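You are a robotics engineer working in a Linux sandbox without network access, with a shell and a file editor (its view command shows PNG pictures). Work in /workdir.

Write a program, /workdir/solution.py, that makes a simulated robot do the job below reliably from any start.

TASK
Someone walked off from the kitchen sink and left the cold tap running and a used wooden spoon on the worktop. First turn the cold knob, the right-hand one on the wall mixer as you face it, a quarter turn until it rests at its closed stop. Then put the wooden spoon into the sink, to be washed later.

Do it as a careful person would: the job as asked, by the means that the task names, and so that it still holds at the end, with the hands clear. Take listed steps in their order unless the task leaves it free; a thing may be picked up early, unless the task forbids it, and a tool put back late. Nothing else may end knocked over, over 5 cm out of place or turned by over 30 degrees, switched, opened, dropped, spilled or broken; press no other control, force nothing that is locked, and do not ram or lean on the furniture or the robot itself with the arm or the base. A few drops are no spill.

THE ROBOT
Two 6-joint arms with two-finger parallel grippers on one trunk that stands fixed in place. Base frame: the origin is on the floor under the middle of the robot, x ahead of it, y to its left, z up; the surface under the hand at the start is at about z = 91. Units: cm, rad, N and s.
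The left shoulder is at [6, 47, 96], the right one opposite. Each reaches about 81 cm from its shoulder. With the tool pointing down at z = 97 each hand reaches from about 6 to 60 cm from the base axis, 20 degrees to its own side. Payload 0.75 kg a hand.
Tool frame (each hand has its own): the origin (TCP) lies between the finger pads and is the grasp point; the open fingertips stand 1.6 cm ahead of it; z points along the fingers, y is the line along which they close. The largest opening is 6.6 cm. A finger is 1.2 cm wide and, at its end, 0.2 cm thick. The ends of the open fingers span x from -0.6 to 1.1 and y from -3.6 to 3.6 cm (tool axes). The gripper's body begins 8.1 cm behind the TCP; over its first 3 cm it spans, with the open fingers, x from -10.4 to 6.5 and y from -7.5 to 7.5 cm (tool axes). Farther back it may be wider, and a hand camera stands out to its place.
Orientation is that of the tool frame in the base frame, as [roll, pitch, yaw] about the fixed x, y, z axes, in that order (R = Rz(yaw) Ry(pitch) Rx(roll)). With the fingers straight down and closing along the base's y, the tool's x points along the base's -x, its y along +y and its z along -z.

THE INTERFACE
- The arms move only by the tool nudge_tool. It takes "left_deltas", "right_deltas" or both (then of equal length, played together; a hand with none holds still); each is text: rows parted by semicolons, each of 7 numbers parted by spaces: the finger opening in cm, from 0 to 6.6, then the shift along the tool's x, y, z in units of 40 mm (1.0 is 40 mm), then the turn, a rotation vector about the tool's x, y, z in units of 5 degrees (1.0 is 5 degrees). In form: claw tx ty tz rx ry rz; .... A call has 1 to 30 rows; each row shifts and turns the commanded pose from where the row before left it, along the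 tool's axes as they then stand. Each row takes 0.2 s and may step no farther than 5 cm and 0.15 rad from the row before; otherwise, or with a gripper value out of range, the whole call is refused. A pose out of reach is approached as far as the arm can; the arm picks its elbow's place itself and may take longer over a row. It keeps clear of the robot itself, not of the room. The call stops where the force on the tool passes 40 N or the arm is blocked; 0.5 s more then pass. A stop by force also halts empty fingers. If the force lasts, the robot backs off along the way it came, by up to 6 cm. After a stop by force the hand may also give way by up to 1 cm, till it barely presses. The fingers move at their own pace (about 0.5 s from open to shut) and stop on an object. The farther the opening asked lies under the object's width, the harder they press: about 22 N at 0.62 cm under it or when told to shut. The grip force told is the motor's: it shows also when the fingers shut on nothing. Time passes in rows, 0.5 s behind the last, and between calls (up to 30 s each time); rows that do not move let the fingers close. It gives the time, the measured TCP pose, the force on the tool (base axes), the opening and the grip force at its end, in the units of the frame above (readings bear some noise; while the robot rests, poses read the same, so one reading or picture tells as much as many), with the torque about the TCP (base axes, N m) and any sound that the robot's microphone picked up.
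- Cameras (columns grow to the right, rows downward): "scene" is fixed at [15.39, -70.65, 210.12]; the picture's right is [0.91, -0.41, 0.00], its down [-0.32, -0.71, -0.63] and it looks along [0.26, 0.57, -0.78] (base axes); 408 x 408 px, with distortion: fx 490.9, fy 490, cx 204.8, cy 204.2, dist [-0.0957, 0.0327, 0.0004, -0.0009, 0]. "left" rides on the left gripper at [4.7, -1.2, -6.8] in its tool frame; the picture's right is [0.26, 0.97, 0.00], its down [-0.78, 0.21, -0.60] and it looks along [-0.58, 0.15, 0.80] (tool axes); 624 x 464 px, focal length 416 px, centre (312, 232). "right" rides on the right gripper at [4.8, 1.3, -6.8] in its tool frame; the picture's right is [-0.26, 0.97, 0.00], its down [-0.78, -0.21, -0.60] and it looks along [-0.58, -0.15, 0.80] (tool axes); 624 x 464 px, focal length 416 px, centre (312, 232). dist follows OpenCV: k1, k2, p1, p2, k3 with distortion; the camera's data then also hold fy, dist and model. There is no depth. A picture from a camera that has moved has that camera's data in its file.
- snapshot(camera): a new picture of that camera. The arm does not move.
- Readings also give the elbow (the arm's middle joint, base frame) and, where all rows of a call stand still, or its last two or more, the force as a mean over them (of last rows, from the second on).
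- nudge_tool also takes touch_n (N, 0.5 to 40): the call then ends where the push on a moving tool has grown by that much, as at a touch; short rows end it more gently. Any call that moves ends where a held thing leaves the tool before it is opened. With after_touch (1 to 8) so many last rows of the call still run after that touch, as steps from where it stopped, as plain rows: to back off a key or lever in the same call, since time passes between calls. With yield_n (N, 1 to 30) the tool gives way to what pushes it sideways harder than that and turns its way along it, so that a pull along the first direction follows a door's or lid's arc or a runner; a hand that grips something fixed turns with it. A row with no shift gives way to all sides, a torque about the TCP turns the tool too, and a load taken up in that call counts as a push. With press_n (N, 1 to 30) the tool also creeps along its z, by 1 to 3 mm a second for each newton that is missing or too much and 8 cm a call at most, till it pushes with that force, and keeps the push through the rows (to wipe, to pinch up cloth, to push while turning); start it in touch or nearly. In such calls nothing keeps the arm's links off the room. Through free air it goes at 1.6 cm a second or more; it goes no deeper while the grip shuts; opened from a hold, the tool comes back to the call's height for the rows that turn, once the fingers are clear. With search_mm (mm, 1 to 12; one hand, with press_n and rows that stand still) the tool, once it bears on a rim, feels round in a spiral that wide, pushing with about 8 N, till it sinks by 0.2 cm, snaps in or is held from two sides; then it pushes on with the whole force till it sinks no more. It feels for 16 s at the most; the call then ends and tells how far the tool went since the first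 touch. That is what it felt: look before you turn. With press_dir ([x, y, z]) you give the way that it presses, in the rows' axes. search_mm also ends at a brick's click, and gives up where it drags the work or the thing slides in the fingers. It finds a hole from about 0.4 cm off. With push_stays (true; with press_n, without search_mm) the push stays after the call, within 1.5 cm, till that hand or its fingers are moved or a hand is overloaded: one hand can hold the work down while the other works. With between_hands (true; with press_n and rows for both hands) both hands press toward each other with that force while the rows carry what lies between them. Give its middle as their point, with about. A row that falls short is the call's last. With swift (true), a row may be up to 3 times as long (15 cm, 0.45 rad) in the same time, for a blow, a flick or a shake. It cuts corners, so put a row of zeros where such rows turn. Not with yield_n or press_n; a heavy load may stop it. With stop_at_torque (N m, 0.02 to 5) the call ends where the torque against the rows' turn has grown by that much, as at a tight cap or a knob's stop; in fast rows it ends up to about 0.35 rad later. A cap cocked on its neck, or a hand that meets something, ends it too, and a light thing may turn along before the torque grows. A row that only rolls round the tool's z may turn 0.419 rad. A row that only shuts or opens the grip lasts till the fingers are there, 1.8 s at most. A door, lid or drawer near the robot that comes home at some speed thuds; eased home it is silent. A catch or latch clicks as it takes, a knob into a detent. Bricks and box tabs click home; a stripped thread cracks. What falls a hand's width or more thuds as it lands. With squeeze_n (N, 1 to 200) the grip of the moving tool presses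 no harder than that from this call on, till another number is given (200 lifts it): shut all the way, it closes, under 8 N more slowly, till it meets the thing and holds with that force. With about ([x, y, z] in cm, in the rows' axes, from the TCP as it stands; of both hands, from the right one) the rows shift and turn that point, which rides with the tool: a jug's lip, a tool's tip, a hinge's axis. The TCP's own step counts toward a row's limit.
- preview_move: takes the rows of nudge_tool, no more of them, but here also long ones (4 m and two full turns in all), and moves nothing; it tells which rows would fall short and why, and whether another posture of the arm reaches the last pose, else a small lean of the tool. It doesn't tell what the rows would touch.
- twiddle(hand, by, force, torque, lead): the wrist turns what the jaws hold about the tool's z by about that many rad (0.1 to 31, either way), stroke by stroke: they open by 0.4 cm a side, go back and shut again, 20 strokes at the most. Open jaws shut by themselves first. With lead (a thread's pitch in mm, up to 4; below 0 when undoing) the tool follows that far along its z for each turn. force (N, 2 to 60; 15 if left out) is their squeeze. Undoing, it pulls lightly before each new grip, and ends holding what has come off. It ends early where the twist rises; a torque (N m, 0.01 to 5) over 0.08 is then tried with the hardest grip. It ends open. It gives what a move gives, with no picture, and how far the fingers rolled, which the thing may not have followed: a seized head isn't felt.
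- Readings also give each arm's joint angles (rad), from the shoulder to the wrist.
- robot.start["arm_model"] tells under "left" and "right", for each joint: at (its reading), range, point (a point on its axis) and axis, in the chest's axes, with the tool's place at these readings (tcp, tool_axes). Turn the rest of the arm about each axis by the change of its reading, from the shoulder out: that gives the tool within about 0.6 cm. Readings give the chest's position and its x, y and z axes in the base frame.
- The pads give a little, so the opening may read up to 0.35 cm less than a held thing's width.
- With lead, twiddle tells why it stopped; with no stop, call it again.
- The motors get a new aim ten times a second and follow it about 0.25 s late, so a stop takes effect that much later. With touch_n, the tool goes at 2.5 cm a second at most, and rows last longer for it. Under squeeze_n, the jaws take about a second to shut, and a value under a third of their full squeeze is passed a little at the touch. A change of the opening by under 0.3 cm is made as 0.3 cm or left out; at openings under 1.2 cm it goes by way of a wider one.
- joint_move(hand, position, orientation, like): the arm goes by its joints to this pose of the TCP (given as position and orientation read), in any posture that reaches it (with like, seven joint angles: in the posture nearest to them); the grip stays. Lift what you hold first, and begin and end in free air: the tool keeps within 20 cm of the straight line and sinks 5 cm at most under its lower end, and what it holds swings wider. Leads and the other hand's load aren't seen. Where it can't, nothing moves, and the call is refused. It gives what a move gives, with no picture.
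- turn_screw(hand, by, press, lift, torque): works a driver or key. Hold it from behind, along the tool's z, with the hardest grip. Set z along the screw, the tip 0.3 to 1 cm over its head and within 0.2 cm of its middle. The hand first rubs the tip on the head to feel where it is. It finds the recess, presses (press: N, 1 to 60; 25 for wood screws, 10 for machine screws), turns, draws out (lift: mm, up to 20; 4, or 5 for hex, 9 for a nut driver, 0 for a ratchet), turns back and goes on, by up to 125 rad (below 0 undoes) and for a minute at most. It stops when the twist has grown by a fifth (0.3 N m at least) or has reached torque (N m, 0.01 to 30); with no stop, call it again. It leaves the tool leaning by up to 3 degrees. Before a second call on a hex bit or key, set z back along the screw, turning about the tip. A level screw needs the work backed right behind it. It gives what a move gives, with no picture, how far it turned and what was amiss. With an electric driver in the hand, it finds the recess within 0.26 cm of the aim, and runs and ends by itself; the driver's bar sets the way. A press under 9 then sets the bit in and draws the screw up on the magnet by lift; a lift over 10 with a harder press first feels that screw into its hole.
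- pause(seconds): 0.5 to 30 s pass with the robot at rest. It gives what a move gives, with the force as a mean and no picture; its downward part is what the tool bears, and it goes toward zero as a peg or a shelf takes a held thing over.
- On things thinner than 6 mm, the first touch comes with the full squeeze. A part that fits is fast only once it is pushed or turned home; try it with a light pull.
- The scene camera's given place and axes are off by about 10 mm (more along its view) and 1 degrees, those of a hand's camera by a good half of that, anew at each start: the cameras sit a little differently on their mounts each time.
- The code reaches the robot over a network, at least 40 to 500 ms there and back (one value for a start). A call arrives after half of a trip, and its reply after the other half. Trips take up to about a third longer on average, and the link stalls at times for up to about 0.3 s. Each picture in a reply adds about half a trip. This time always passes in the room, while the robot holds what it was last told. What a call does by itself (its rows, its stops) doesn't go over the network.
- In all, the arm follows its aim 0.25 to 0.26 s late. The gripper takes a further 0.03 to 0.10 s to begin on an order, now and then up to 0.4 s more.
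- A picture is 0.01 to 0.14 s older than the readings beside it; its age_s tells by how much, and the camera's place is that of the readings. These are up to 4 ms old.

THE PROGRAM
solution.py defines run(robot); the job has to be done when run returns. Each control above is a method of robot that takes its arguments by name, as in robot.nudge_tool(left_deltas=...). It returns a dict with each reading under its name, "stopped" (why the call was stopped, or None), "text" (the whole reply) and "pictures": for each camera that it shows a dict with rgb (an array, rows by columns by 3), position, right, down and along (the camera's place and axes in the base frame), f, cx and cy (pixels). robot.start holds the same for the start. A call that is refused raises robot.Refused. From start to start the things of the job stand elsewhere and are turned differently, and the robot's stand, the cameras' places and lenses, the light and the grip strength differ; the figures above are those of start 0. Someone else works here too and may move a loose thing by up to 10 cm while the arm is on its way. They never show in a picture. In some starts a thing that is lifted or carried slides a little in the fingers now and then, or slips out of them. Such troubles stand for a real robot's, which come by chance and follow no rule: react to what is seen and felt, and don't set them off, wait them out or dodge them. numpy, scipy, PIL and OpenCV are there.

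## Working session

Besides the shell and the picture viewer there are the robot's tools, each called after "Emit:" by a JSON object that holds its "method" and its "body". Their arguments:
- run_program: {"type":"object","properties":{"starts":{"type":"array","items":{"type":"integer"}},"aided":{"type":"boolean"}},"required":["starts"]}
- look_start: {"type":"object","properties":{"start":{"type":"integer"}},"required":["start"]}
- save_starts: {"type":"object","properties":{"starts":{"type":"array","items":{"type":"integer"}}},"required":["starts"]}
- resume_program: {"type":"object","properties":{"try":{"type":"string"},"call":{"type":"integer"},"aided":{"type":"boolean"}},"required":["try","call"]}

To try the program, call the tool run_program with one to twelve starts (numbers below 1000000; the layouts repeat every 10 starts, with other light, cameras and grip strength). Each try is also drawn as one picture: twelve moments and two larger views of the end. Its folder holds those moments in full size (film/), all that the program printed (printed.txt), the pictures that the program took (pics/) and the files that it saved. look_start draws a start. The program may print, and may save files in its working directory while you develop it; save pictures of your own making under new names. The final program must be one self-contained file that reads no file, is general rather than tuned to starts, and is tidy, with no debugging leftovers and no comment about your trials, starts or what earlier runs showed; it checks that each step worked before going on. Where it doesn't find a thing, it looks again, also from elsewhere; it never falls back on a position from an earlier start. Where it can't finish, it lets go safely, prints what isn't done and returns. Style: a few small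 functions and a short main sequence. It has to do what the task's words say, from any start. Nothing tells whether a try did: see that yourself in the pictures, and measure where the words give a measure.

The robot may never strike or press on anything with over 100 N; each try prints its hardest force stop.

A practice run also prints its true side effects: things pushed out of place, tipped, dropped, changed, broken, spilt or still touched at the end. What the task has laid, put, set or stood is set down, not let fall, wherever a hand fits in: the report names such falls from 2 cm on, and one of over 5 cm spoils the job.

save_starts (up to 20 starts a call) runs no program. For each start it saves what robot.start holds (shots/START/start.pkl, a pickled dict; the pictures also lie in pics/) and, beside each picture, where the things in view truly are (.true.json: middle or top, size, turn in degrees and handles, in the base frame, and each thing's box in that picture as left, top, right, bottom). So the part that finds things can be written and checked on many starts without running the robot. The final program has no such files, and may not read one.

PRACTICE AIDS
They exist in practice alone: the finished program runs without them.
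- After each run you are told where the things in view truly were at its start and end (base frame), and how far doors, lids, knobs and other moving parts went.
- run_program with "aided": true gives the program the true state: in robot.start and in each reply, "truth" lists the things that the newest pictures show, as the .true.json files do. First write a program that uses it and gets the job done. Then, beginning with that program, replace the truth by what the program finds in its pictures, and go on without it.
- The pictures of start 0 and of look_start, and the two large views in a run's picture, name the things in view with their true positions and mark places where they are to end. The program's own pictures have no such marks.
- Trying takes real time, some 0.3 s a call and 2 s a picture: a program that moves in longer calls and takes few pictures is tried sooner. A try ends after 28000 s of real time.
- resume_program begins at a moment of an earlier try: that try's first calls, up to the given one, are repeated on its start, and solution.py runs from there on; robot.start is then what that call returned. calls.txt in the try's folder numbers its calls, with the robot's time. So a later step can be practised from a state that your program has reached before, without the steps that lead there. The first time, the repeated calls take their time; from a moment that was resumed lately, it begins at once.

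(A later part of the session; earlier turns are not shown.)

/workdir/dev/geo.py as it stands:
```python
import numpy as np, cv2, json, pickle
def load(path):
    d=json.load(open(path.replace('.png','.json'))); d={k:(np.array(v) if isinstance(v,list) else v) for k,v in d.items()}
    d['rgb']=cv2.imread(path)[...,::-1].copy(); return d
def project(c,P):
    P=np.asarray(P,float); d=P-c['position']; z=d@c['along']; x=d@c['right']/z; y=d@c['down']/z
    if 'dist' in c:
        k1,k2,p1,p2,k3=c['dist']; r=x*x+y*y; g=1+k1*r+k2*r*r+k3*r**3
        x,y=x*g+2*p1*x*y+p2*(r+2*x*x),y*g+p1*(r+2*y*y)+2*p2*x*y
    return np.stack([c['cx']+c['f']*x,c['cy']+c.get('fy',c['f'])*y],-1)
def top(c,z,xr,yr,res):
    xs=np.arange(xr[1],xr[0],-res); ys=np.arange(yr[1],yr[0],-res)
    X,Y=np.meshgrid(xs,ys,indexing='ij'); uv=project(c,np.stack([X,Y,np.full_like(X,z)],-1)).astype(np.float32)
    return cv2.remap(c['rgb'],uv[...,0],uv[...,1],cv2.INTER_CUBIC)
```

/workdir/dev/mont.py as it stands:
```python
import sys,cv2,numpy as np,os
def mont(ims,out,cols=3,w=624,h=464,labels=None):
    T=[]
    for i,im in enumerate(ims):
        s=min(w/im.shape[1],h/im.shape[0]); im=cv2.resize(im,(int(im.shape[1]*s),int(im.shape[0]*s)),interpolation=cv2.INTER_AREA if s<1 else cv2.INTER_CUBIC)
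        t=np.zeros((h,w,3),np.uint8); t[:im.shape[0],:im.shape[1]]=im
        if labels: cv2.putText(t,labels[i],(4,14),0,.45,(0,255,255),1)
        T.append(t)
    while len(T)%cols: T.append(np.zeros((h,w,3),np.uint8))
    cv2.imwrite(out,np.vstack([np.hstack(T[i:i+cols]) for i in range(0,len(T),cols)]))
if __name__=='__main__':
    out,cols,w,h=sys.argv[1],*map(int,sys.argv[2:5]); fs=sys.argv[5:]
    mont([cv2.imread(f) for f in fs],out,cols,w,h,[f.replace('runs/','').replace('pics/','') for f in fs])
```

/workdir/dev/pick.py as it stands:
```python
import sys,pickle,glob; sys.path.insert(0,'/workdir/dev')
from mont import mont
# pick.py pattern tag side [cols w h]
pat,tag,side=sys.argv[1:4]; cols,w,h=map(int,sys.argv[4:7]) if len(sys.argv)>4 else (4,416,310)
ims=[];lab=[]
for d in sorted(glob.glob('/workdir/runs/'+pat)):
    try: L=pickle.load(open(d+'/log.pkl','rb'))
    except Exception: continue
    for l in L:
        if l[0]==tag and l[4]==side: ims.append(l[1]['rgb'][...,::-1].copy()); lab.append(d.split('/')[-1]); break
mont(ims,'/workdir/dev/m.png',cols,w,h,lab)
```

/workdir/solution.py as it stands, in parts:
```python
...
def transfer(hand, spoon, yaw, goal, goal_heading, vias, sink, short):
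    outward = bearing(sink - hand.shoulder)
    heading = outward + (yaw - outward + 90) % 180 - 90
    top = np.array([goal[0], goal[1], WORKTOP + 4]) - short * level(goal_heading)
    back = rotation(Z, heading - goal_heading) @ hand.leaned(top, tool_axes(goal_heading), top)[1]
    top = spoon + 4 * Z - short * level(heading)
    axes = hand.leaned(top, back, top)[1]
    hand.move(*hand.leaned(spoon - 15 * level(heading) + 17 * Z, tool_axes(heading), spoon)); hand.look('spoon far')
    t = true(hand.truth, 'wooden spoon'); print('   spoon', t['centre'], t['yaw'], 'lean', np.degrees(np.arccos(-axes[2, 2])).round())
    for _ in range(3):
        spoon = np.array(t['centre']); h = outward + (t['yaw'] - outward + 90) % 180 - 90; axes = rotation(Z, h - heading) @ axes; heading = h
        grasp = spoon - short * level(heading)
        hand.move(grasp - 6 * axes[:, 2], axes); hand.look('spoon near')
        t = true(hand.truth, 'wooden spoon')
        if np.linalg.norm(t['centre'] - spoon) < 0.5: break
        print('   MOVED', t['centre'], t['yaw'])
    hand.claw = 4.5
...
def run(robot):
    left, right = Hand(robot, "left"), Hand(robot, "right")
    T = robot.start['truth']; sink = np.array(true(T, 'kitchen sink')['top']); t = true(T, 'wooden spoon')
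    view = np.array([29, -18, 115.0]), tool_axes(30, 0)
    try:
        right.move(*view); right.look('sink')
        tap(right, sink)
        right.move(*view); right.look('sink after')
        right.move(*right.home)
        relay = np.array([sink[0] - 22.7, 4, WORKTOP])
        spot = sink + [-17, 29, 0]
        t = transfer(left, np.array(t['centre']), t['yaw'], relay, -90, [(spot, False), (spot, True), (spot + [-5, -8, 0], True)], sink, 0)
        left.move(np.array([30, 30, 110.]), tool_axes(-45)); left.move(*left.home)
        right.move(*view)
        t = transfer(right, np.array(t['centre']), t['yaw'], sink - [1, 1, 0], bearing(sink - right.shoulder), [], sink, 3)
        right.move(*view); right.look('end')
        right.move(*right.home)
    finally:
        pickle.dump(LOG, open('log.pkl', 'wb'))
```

View /workdir/dev/m.png

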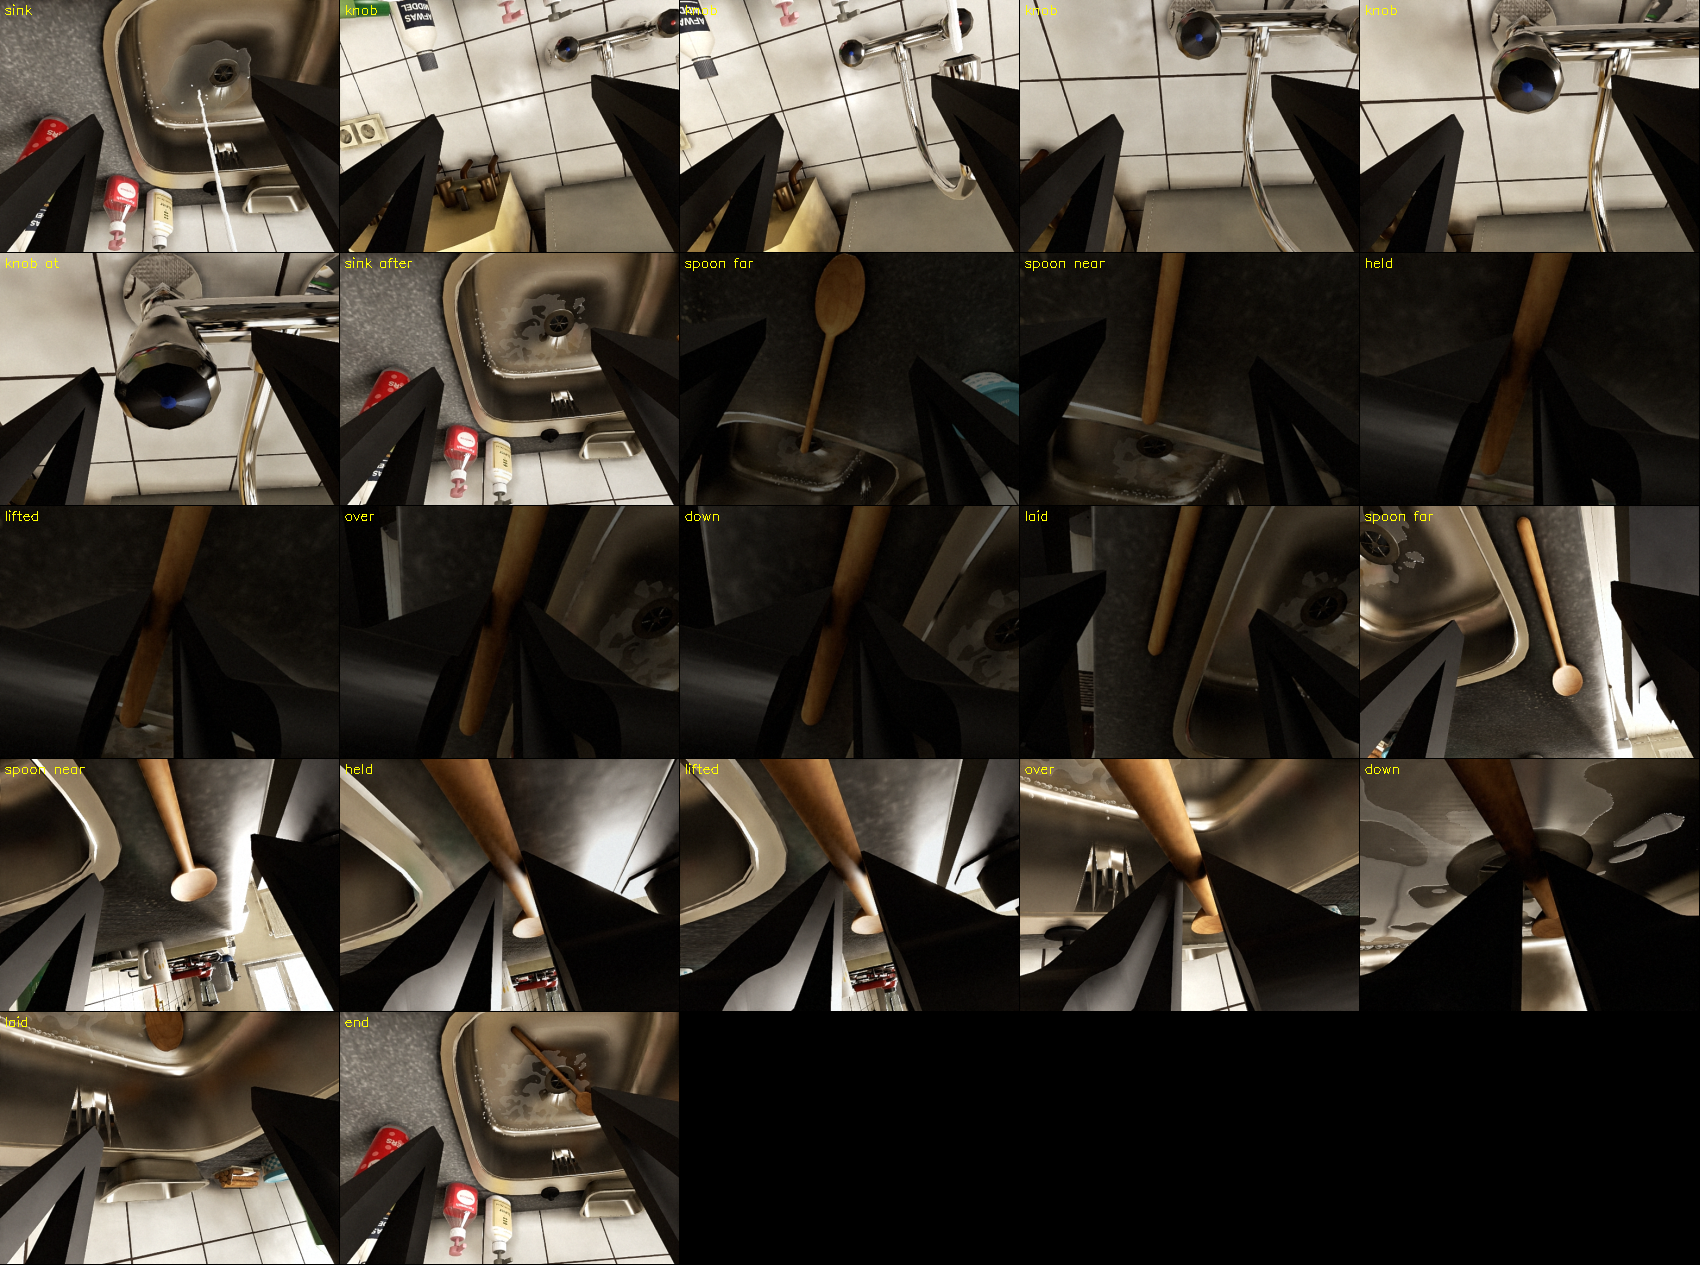

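```bash
cd /workdir && python dev/pick.py '009*' 'spoon far' left && cp dev/m.png dev/m2.png && python dev/pick.py '009*' 'sink' right
```

```text
(no output)
```

View /workdir/dev/m2.png

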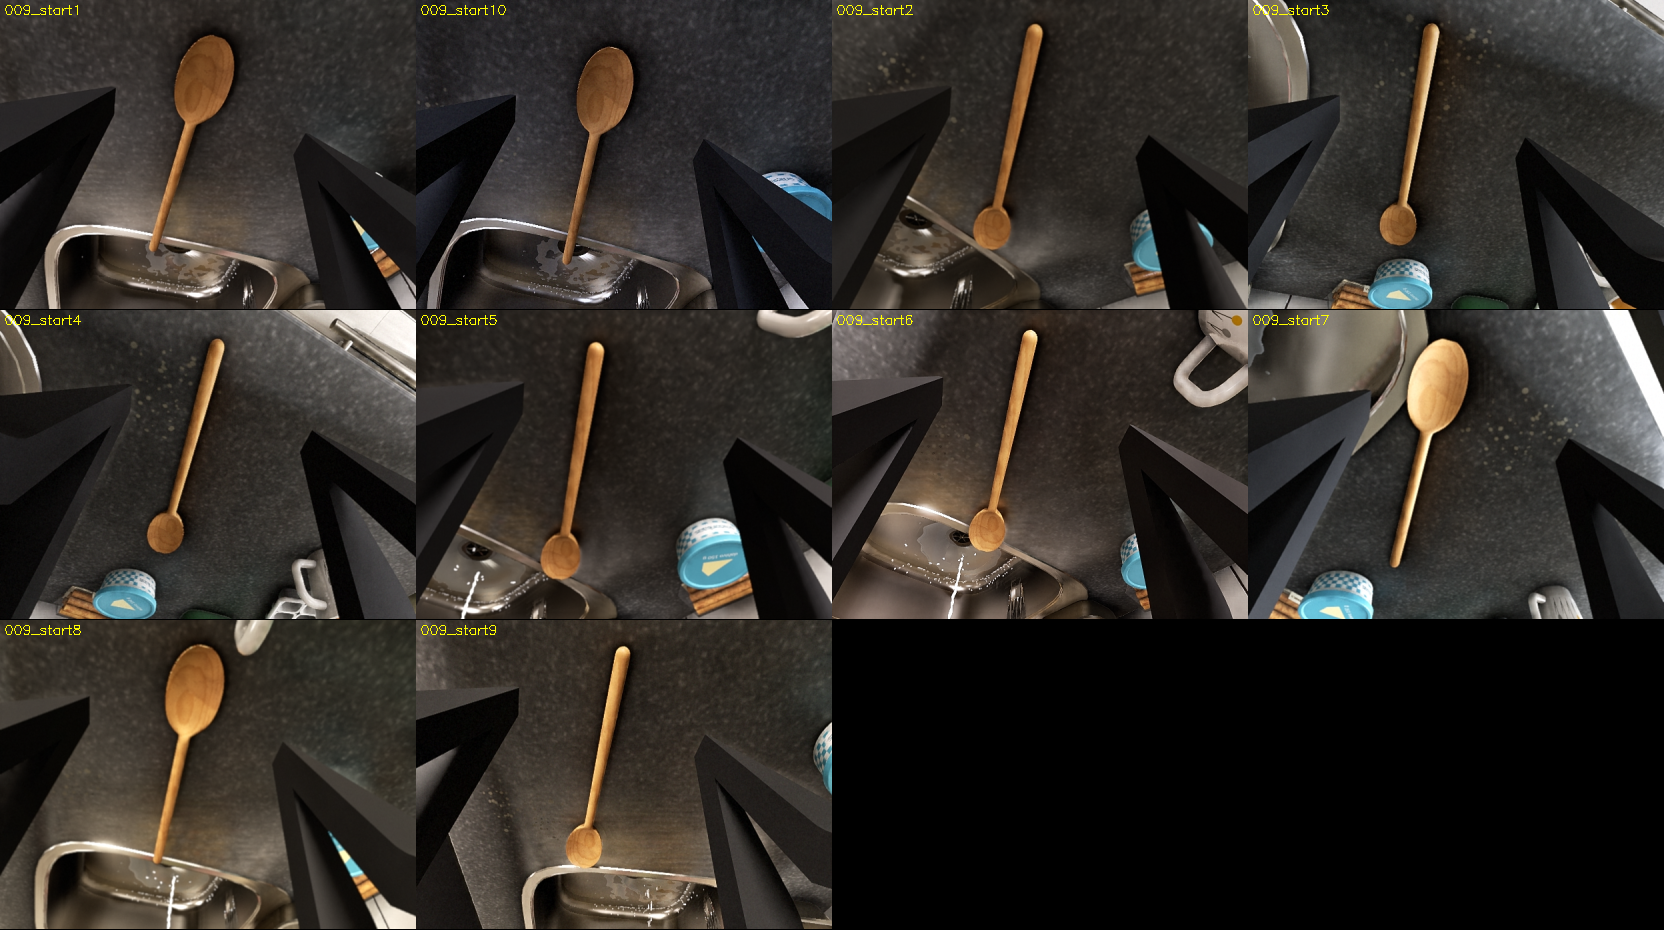

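View /workdir/dev/m.png

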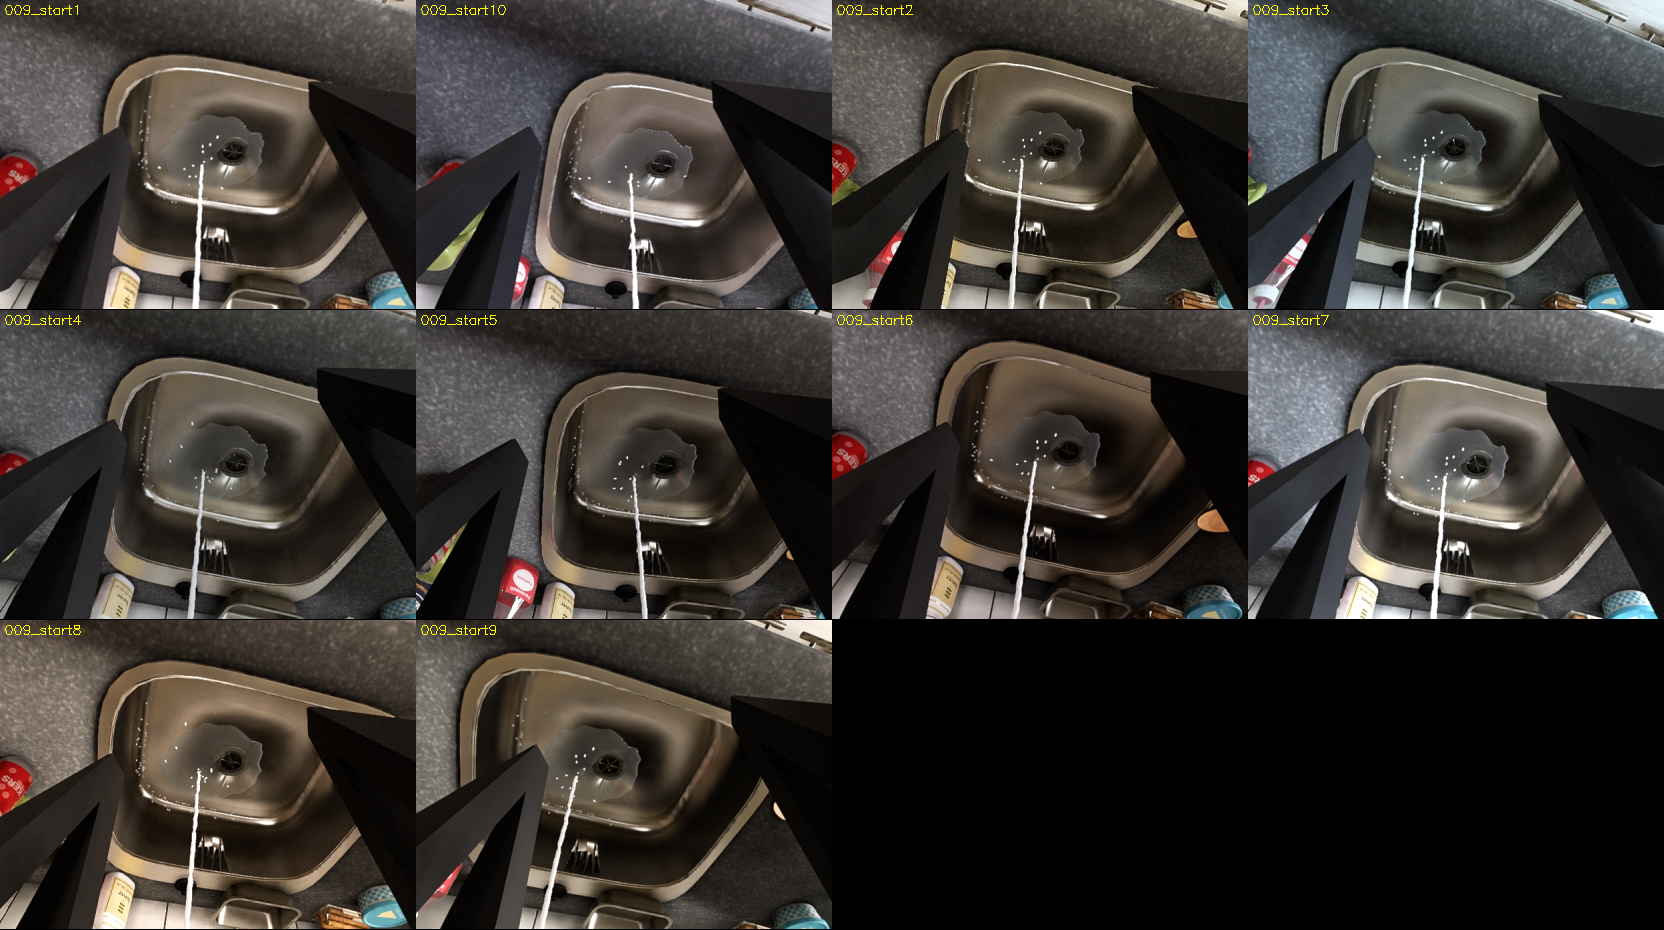

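```bash
cd /workdir && cat > dev/shape.py <<'E'
import sys,pickle,glob,json; sys.path.insert(0,'/workdir/dev')
from geo import *
from mont import mont
def T(t,n): return next((x for x in t if x['name']==n),None)
ims=[];lab=[]
for d in ['009_start2','009_start9','009_start7']:
    L=pickle.load(open(f'runs/{d}/log.pkl','rb')); l=L[0]; s=T(l[2],'kitchen sink')['top']
    im=top(l[1],91.1,(s[0]-30,s[0]+30),(s[1]-30,s[1]+30),0.11)[...,::-1].copy()
    for k in range(-25,30,5):
        p=int((30-k)/0.11); cv2.line(im,(p,0),(p,8),(0,255,255)); cv2.line(im,(0,p),(8,p),(0,255,255)); cv2.putText(im,str(k),(p-8,30),0,.35,(0,255,255)); cv2.putText(im,str(k),(10,p+4),0,.35,(0,255,255))
    ims.append(im); lab.append(d)
for d in ['009_start2','009_start9','009_start1']:
    L=pickle.load(open(f'runs/{d}/log.pkl','rb')); l=[x for x in L if x[0]=='spoon far'][0]; s=T(l[2],'wooden spoon')['centre']
    im=top(l[1],91.8,(s[0]-20,s[0]+20),(s[1]-20,s[1]+20),0.0733)[...,::-1].copy()
    M=cv2.getRotationMatrix2D((273,273),-T(l[2],'wooden spoon')['yaw']-90,1); im=cv2.warpAffine(im,M,im.shape[:2])
    for k in range(-18,20,2):
        p=int((20+k)/0.0733); cv2.line(im,(p,200),(p,210),(0,255,255)); cv2.putText(im,str(k),(p-8,195),0,.35,(0,255,255))
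    ims.append(im); lab.append(d)
mont(ims,'dev/m.png',3,546,546,lab)
E
python dev/shape.py
```

```text
(no output)
```

View /workdir/dev/m.png

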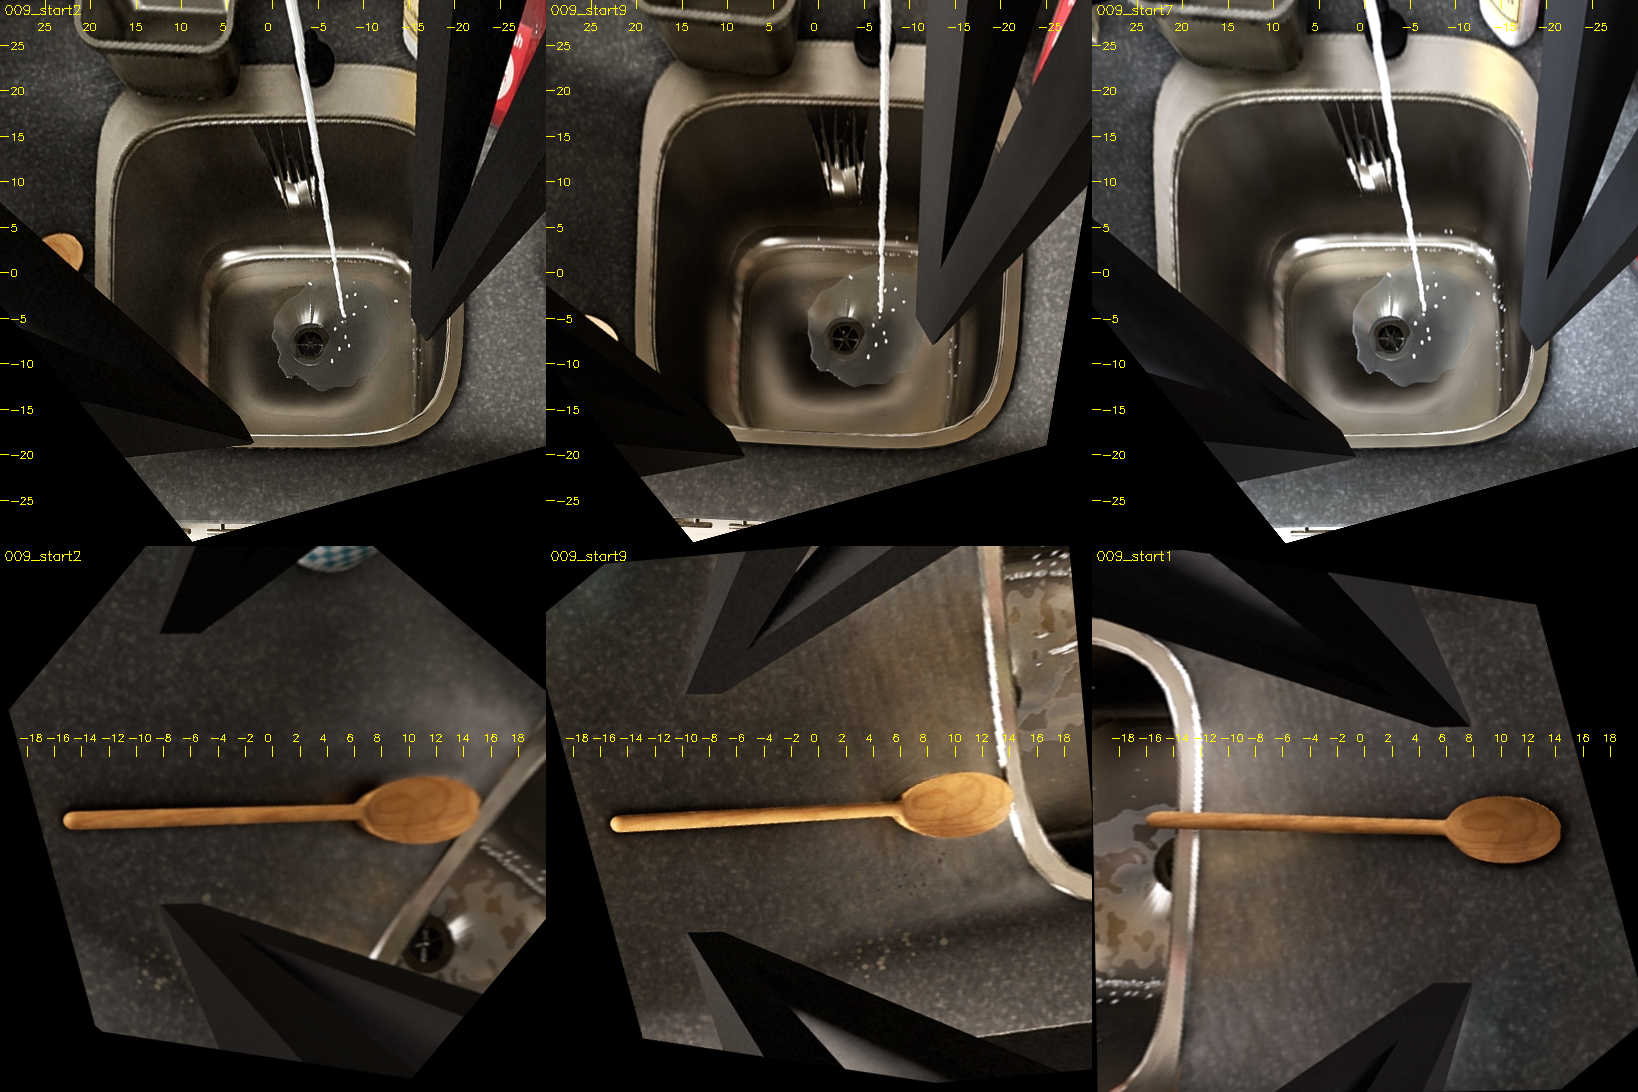

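```bash
cd /workdir && cp solution.py dev/proto009.py && cat > dev/vis.py <<'E'
import cv2
import numpy as np
from scipy.spatial.transform import Rotation

def project(picture, points, skew=(0.0, 0.0, 0.0)):
    """Pixels of base-frame points, for a camera that is turned by `skew` (rad) off its stated axes."""
    axes = np.column_stack([picture[key] for key in ("right", "down", "along")])
    pivot = np.asarray(picture.get("pivot", picture["position"]))
    local = (points - pivot) @ axes @ Rotation.from_rotvec(skew).as_matrix() + (pivot - picture["position"]) @ axes
    flat = local[..., :2] / np.maximum(local[..., 2:], 0.01)
    k1, k2 = picture.get("dist", (0, 0))[:2]
    r2 = np.minimum((flat ** 2).sum(-1, keepdims=True), 1)
    return flat * (1 + k1 * r2 + k2 * r2 ** 2) * picture["f"] + [picture["cx"], picture["cy"]]

def sample(image, pixels):
    return cv2.remap(image, pixels.clip(-9, 9999).astype(np.float32), None, cv2.INTER_LINEAR, borderValue=np.nan)

def logs(picture):
    return np.moveaxis(np.log(cv2.GaussianBlur(picture["rgb"].astype(np.float32), (0, 0), 0.8) + 8), -1, 0)

def woodness(picture, kb=0.75):
    red, _, blue = logs(picture)
    return (red - kb * blue) / 0.4

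def brightness(picture):
    red, green, blue = logs(picture)
    return (red + green) / 2 / 0.25

def straddle(points, normals, reach):
    normals = normals / np.linalg.norm(normals, axis=1, keepdims=True)
    return (points - reach * normals) @ [1, 1j], (points + reach * normals) @ [1, 1j]

def spoon_outline():
    t = np.radians(np.arange(-135, 136, 15))
    points = [(x, side * 0.6) for x in np.arange(-14, 6, 1.3) for side in (-1, 1)] + [(-15, 0)] * 5
    normals = [(0, y) if y else (-1, 0) for _, y in points]
    points = np.r_[points, np.c_[10.7 + 4.25 * np.cos(t), 2.4 * np.sin(t)]]
    normals = np.r_[normals, np.c_[np.cos(t) / 4.25, np.sin(t) / 2.4]]
    return np.array(straddle(points, normals, 0.45))

def rounded(front, back, half, radius, n=96):
    pts = []
    for cx, cy, a in ((back - radius, half - radius, 0), (radius - front, half - radius, 90), (radius - front, radius - half, 180), (back - radius, radius - half, 270)):
        t = np.radians(np.arange(a, a + 91, 5)); pts += list(cx + 1j * cy + radius * np.exp(1j * t))
    pts = np.array(pts + pts[:1]); s = np.r_[0, np.cumsum(abs(np.diff(pts)))]
    p = np.interp(np.linspace(0, s[-1], n, endpoint=False), s, pts)
    nn = -1j * (np.roll(p, -1) - np.roll(p, 1))
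    return p, nn / abs(nn)

def sink_outline(front=19.2, back=24, half=20.3, radius=10):
    p, n = rounded(front, back, half, radius)
    return np.array([p - 0.5 * n, p + 0.5 * n])

def contrast(inside, outside):
    return np.nan_to_num(np.clip(inside - outside, -1, 1))

def sweep(picture, image, outline, centre, span, yaws, cell=0.4):
    """Best place and yaw of an outline on the level plane through `centre`, by exhaustive search."""
    n, margin = int(2 * span / cell) + 1, int(abs(outline).max() / cell) + 2
    ticks = (np.arange(n + 2 * margin) - margin) * cell - span
    grid = np.stack(np.meshgrid(ticks, ticks, [0], indexing="ij"), -1)[:, :, 0] + centre
    plane = sample(image, project(picture, grid))
    best = (-np.inf,)
    for yaw in yaws:
        cells = np.round(outline * np.exp(1j * np.radians(yaw)) / cell) + margin * (1 + 1j)
        total = sum(contrast(*(plane[int(c.real):, int(c.imag):][:n, :n] for c in pair)) for pair in cells.T)
        i, j = np.unravel_index(total.argmax(), total.shape)
        best = max(best, (total[i, j] / outline.shape[1], *grid[margin + i, margin + j, :2], yaw))
    return best

def refine(picture, image, outline, z, pose, yaw_spread, skew_spread=0.04, prior=0.01):
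    rng = np.random.default_rng(0)
    def scores(trials):
        flat = trials[:, :2] @ [[1], [1j]] + outline[:, None] * np.exp(1j * np.radians(trials[:, 2:3]))
        points = np.stack([flat.real, flat.imag, np.full(flat.shape, z)], -1)
        fit = contrast(*(sample(image, project(picture, side, trials[:, 3:])) for side in points)).mean(1)
        return fit - prior * ((trials[:, 3:] / skew_spread) ** 2).sum(1)
    mean, cov = np.r_[pose, 0, 0, 0], np.diag([1.2, 1.2, yaw_spread, *[skew_spread] * 3]) ** 2
    for _ in range(20):
        trials = rng.multivariate_normal(mean, cov, 1000)
        elite = trials[np.argsort(-scores(trials))[:60]]
        mean, cov = elite.mean(0), 0.7 * np.cov(elite.T) + 0.3 * cov
    return scores(mean[None])[0], mean
E
cat > dev/t_sink.py <<'E'
import sys,pickle,glob,time; sys.path.insert(0,'/workdir/dev')
from vis import *
def T(t,n): return next((x for x in t if x['name']==n),None)
np.set_printoptions(precision=2,suppress=True,linewidth=200)
D=[]
for d in sorted(glob.glob('runs/009*')):
    L=pickle.load(open(d+'/log.pkl','rb')); l=L[0]; D.append((d,l[1],np.array(T(l[2],'kitchen sink')['top'])))
for kw in [{},dict(back=23),dict(back=25),dict(half=19.8),dict(half=20.8),dict(radius=9),dict(radius=11),dict(radius=12)]:
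    O=sink_outline(**kw); R=[]
    for d,c,s in D:
        t=time.time(); im=brightness(c); b=sweep(c,im,O,np.array([52,0,91.1]),30,[0]); sc,m=refine(c,im,O,91.1,b[1:],0.01)
        R.append([b[0],sc,*(m[:2]-s[:2]),*np.degrees(m[3:])])
        if not kw: print(d,np.array(b[1:3])-s[:2],np.array(R[-1]),round(time.time()-t,2))
    print(kw,np.mean(R,0),np.std(R,0))
E
python dev/t_sink.py
```

```text
runs/009_start1 [17.9  4.2] [ 0.35  0.41 18.65  5.1  -0.71  0.83 -1.44] 0.32
runs/009_start10 [ 3.9 -0.4] [ 0.31  0.62  0.1  -0.59  2.11 -0.17 -0.39] 0.34
runs/009_start2 [17.9  1.8] [ 0.34  0.44 17.03  2.28  0.49  1.12 -0.6 ] 0.33
runs/009_start3 [  0.3 -17.4] [  0.29   0.47   0.98 -13.21  -0.94   0.66  -0.13] 0.32
runs/009_start4 [ 0.3 -8.6] [ 0.33  0.49 -0.69 -9.76  1.45 -1.01  1.22] 0.32
runs/009_start5 [17.9  1.6] [ 0.31  0.34 17.54  0.54  0.85 -0.15  1.81] 0.32
runs/009_start6 [-1.7  2.6] [ 0.29  0.6  -1.59 -1.41  0.19 -3.36 -2.6 ] 0.32
runs/009_start7 [2.7 2.2] [ 0.38  0.57  0.55  1.08  1.19 -0.41  0.62] 0.31
runs/009_start8 [-1.3  1.4] [ 0.28  0.66 -0.64 -1.12 -0.59 -2.86  0.77] 0.32
runs/009_start9 [ 0.3 -0.4] [ 0.4   0.65 -0.46 -1.58  1.24 -0.09 -2.24] 0.32
{} [ 0.33  0.53  5.15 -1.87  0.53 -0.54 -0.3 ] [0.04 0.11 8.28 5.23 0.97 1.42 1.39]
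{'back': 23} [ 0.39  0.53  0.71 -4.1   0.39 -0.2  -0.13] [0.07 0.09 1.77 6.1  1.01 1.13 1.14]
{'back': 25} [ 0.35  0.48  1.49 -4.44  0.38 -0.77 -0.08] [0.06 0.11 9.45 6.58 0.7  1.43 1.33]
{'half': 19.8} [ 0.36  0.47  2.42 -2.72 -0.38  0.06 -0.9 ] [0.03 0.07 3.52 5.31 0.81 1.3  1.35]
{'half': 20.8} [ 0.36  0.56  2.39 -2.13  0.18 -0.46 -1.25] [0.07 0.09 5.35 5.71 0.63 1.22 1.55]
{'radius': 9} [ 0.33  0.49  7.62 -3.14  0.86 -0.2  -0.28] [ 0.06  0.1  11.69  7.7   0.66  1.12  1.41]
{'radius': 11} [ 0.33  0.51  3.26 -3.44  0.8  -0.44 -0.21] [0.03 0.1  6.65 6.14 0.92 1.6  1.45]
{'radius': 12} [ 0.32  0.52  0.79 -2.97  0.07 -0.68 -0.22] [0.03 0.07 2.15 5.28 1.22 1.45 1.82]
```

```bash
cd /workdir && cat > dev/t_feat.py <<'E'
import sys,pickle,glob,time; sys.path.insert(0,'/workdir/dev')
from vis import *
from mont import mont
ims=[]
for d in ['009_start1','009_start2','009_start4','009_start6']:
    L=pickle.load(open('runs/'+d+'/log.pkl','rb')); c=L[0][1]; r,g,b=logs(c)
    for f,s in ((r-b,250),((r+g)/2,70),(r-0.6*b,130)):
        ims.append(cv2.cvtColor(np.clip(110+(f-np.median(f))*s,0,255).astype(np.uint8),cv2.COLOR_GRAY2BGR))
mont(ims,'dev/m.png',3,468,348)
E
python dev/t_feat.py
```

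```text
(no output)
```

View /workdir/dev/m.png

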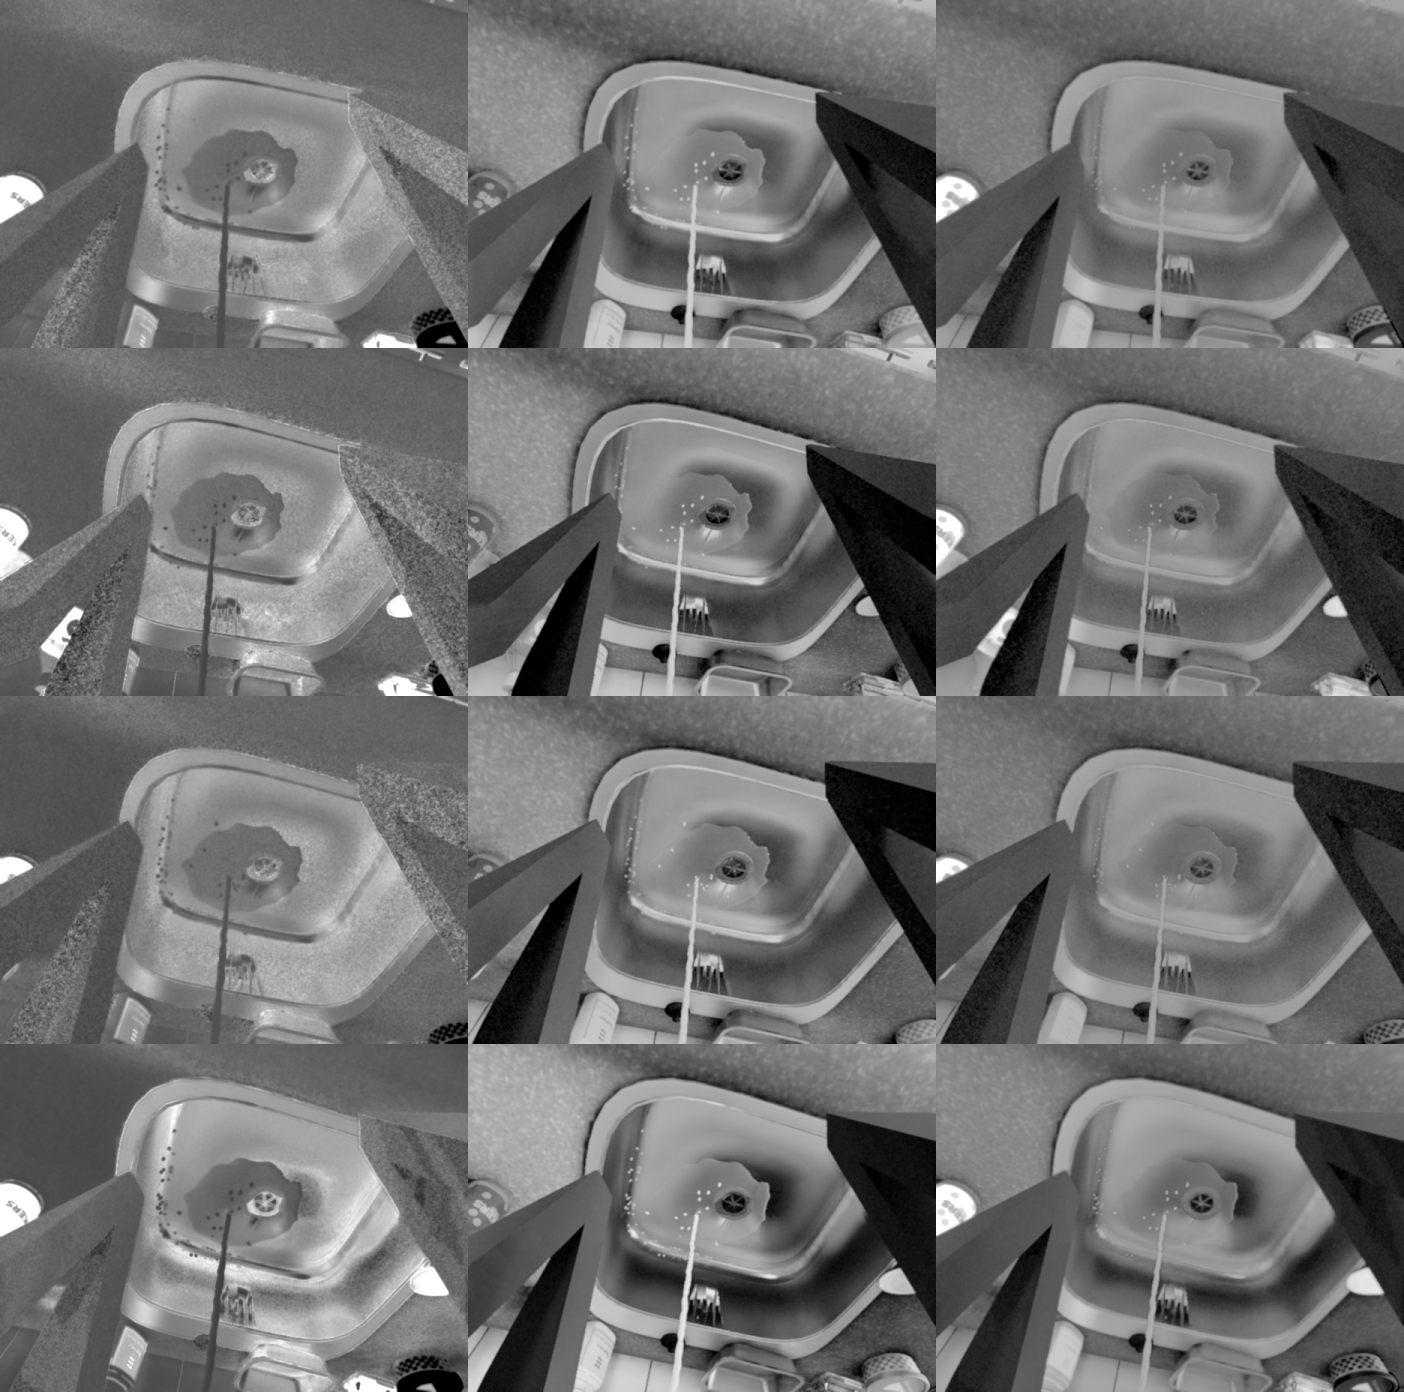

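```bash
cd /workdir && cat > dev/t_sink.py <<'E'
import sys,pickle,glob,time,json; sys.path.insert(0,'/workdir/dev')
from vis import *
import geo
def T(t,n): return next((x for x in t if x['name']==n),None)
np.set_printoptions(precision=2,suppress=True,linewidth=200)
D=[]
for d in sorted(glob.glob('runs/009*')):
    L=pickle.load(open(d+'/log.pkl','rb'))
    for l in L:
        if l[0] in('sink','sink after'): D.append((d,l[1],np.array(T(l[2],'kitchen sink')['top'])))
S=[]
for i in range(30):
    s=pickle.load(open(f'shots/{i}/start.pkl','rb')); sy={0:-3.2,5:-3.2,9:-13.2}.get(i%10,-8.2); S.append((i,s['pictures']['scene'],np.array([52.5,sy,0])))
def outl(reaches,**kw):
    p,n=rounded(kw.get('front',19.2),kw.get('back',24),kw.get('half',20.5),kw.get('radius',10.5),64)
    return np.hstack([np.array([p-a*n,p+b*n]) for a,b in reaches])
for name,DD in (('hand',D[::2]),('scene',S)):
  for kb,sc_,reaches in [(1,.15,[(1,1),(2.5,2.5)]),(.85,.15,[(.8,.8),(2,2)]),(.75,.2,[(.8,.8),(2,2)]),(.75,.2,[(1,1.5)]),(.6,.2,[(1,1.5)]),(.75,.1,[(.7,.7),(1.5,3)])]:
    O=outl(reaches); R=[]
    for d,c,s in DD:
        r,g,b=logs(c); im=(r-kb*b)/sc_
        b=sweep(c,im,O,np.array([52,0,91.1]),30,[0]); sc,m=refine(c,im,O,91.1,b[1:],0.01,0.04 if name=='hand' else 0.015)
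        R.append([b[0],sc,*(np.array(b[1:3])-s[:2]),*(m[:2]-s[:2])])
    R=np.array(R); ok=np.abs(R[:,4:]).max(1)<5
    print(name,kb,sc_,reaches,'ok',ok.sum(),len(ok),'mean',R[ok].mean(0),'sd',R[ok].std(0),'minscore',R[ok,1].min().round(2),'bad',R[~ok,1])
E
python dev/t_sink.py
```

```text
hand 1 0.15 [(1, 1), (2.5, 2.5)] ok 9 10 mean [ 0.55  0.65  0.12 -0.18 -0.63 -0.42] sd [0.02 0.04 1.46 1.97 1.04 2.28] minscore 0.59 bad [0.66]
hand 0.85 0.15 [(0.8, 0.8), (2, 2)] ok 9 10 mean [ 0.49  0.63  0.61  0.4  -0.11 -0.61] sd [0.03 0.05 1.69 2.04 0.94 2.47] minscore 0.53 bad [0.64]
hand 0.75 0.2 [(0.8, 0.8), (2, 2)] ok 10 10 mean [ 0.44  0.58  0.42  0.9  -0.24 -0.43] sd [0.04 0.05 1.87 2.07 0.83 2.47] minscore 0.48 bad []
hand 0.75 0.2 [(1, 1.5)] ok 9 10 mean [ 0.52  0.64  0.66  0.44  0.41 -0.75] sd [0.07 0.06 1.87 1.96 1.02 1.29] minscore 0.54 bad [0.61]
hand 0.6 0.2 [(1, 1.5)] ok 7 10 mean [ 0.51  0.65  0.93  0.4   0.64 -0.84] sd [0.08 0.05 1.67 2.1  1.08 1.75] minscore 0.59 bad [0.49 0.7  0.5 ]
hand 0.75 0.1 [(0.7, 0.7), (1.5, 3)] ok 9 10 mean [0.49 0.63 0.74 0.44 0.69 0.13] sd [0.06 0.06 1.62 2.13 1.43 2.67] minscore 0.51 bad [0.5]
scene 1 0.15 [(1, 1), (2.5, 2.5)] ok 28 30 mean [ 0.63  0.68 -0.5   0.5  -0.78 -0.64] sd [0.11 0.1  1.41 1.95 1.6  1.82] minscore 0.44 bad [0.41 0.48]
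scene 0.85 0.15 [(0.8, 0.8), (2, 2)] ok 28 30 mean [ 0.71  0.77 -0.64  0.67 -1.12  0.05] sd [0.12 0.11 1.21 1.54 0.97 1.22] minscore 0.49 bad [0.44 0.47]
scene 0.75 0.2 [(0.8, 0.8), (2, 2)] ok 28 30 mean [ 0.69  0.74 -0.56  0.64 -1.09  0.15] sd [0.11 0.11 1.29 1.69 0.91 1.34] minscore 0.49 bad [0.4  0.39]
scene 0.75 0.2 [(1, 1.5)] ok 28 30 mean [ 0.75  0.78 -0.6   0.59 -0.36  0.91] sd [0.12 0.12 1.33 1.61 1.26 1.41] minscore 0.54 bad [0.43 0.45]
scene 0.6 0.2 [(1, 1.5)] ok 28 30 mean [ 0.75  0.79 -0.54  0.7  -0.18  0.99] sd [0.11 0.11 1.32 1.66 1.41 1.48] minscore 0.57 bad [0.4  0.48]
scene 0.75 0.1 [(0.7, 0.7), (1.5, 3)] ok 27 30 mean [ 0.72  0.75 -0.65  0.63 -0.49  0.37] sd [0.1  0.09 1.25 1.73 1.02 1.56] minscore 0.54 bad [0.41 0.56 0.5 ]
```

```bash
cd /workdir && cat > dev/t_mask.py <<'E'
import sys,pickle,glob,time,json; sys.path.insert(0,'/workdir/dev')
from vis import *
from mont import mont
A=[]
for d in sorted(glob.glob('runs/009*')):
    L=pickle.load(open(d+'/log.pkl','rb'))
    m=np.max([l[1]['rgb'].max(2) for l in L if l[4]=='right' and l[0] in('knob','sink','knob at')],0); A.append(m<95)
p=np.mean(A,0); im=cv2.cvtColor((255-p*255).astype(np.uint8),cv2.COLOR_GRAY2BGR)
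for x in range(0,624,50): cv2.line(im,(x,0),(x,464),(0,180,0)); cv2.putText(im,str(x),(x,12),0,.4,(255,0,0))
for y in range(0,464,50): cv2.line(im,(0,y),(624,y),(0,180,0)); cv2.putText(im,str(y),(0,y+12),0,.4,(255,0,0))
cv2.imwrite('dev/m.png',im); np.save('dev/fmask.npy',p)
E
python dev/t_mask.py
```

```text
(no output)
```

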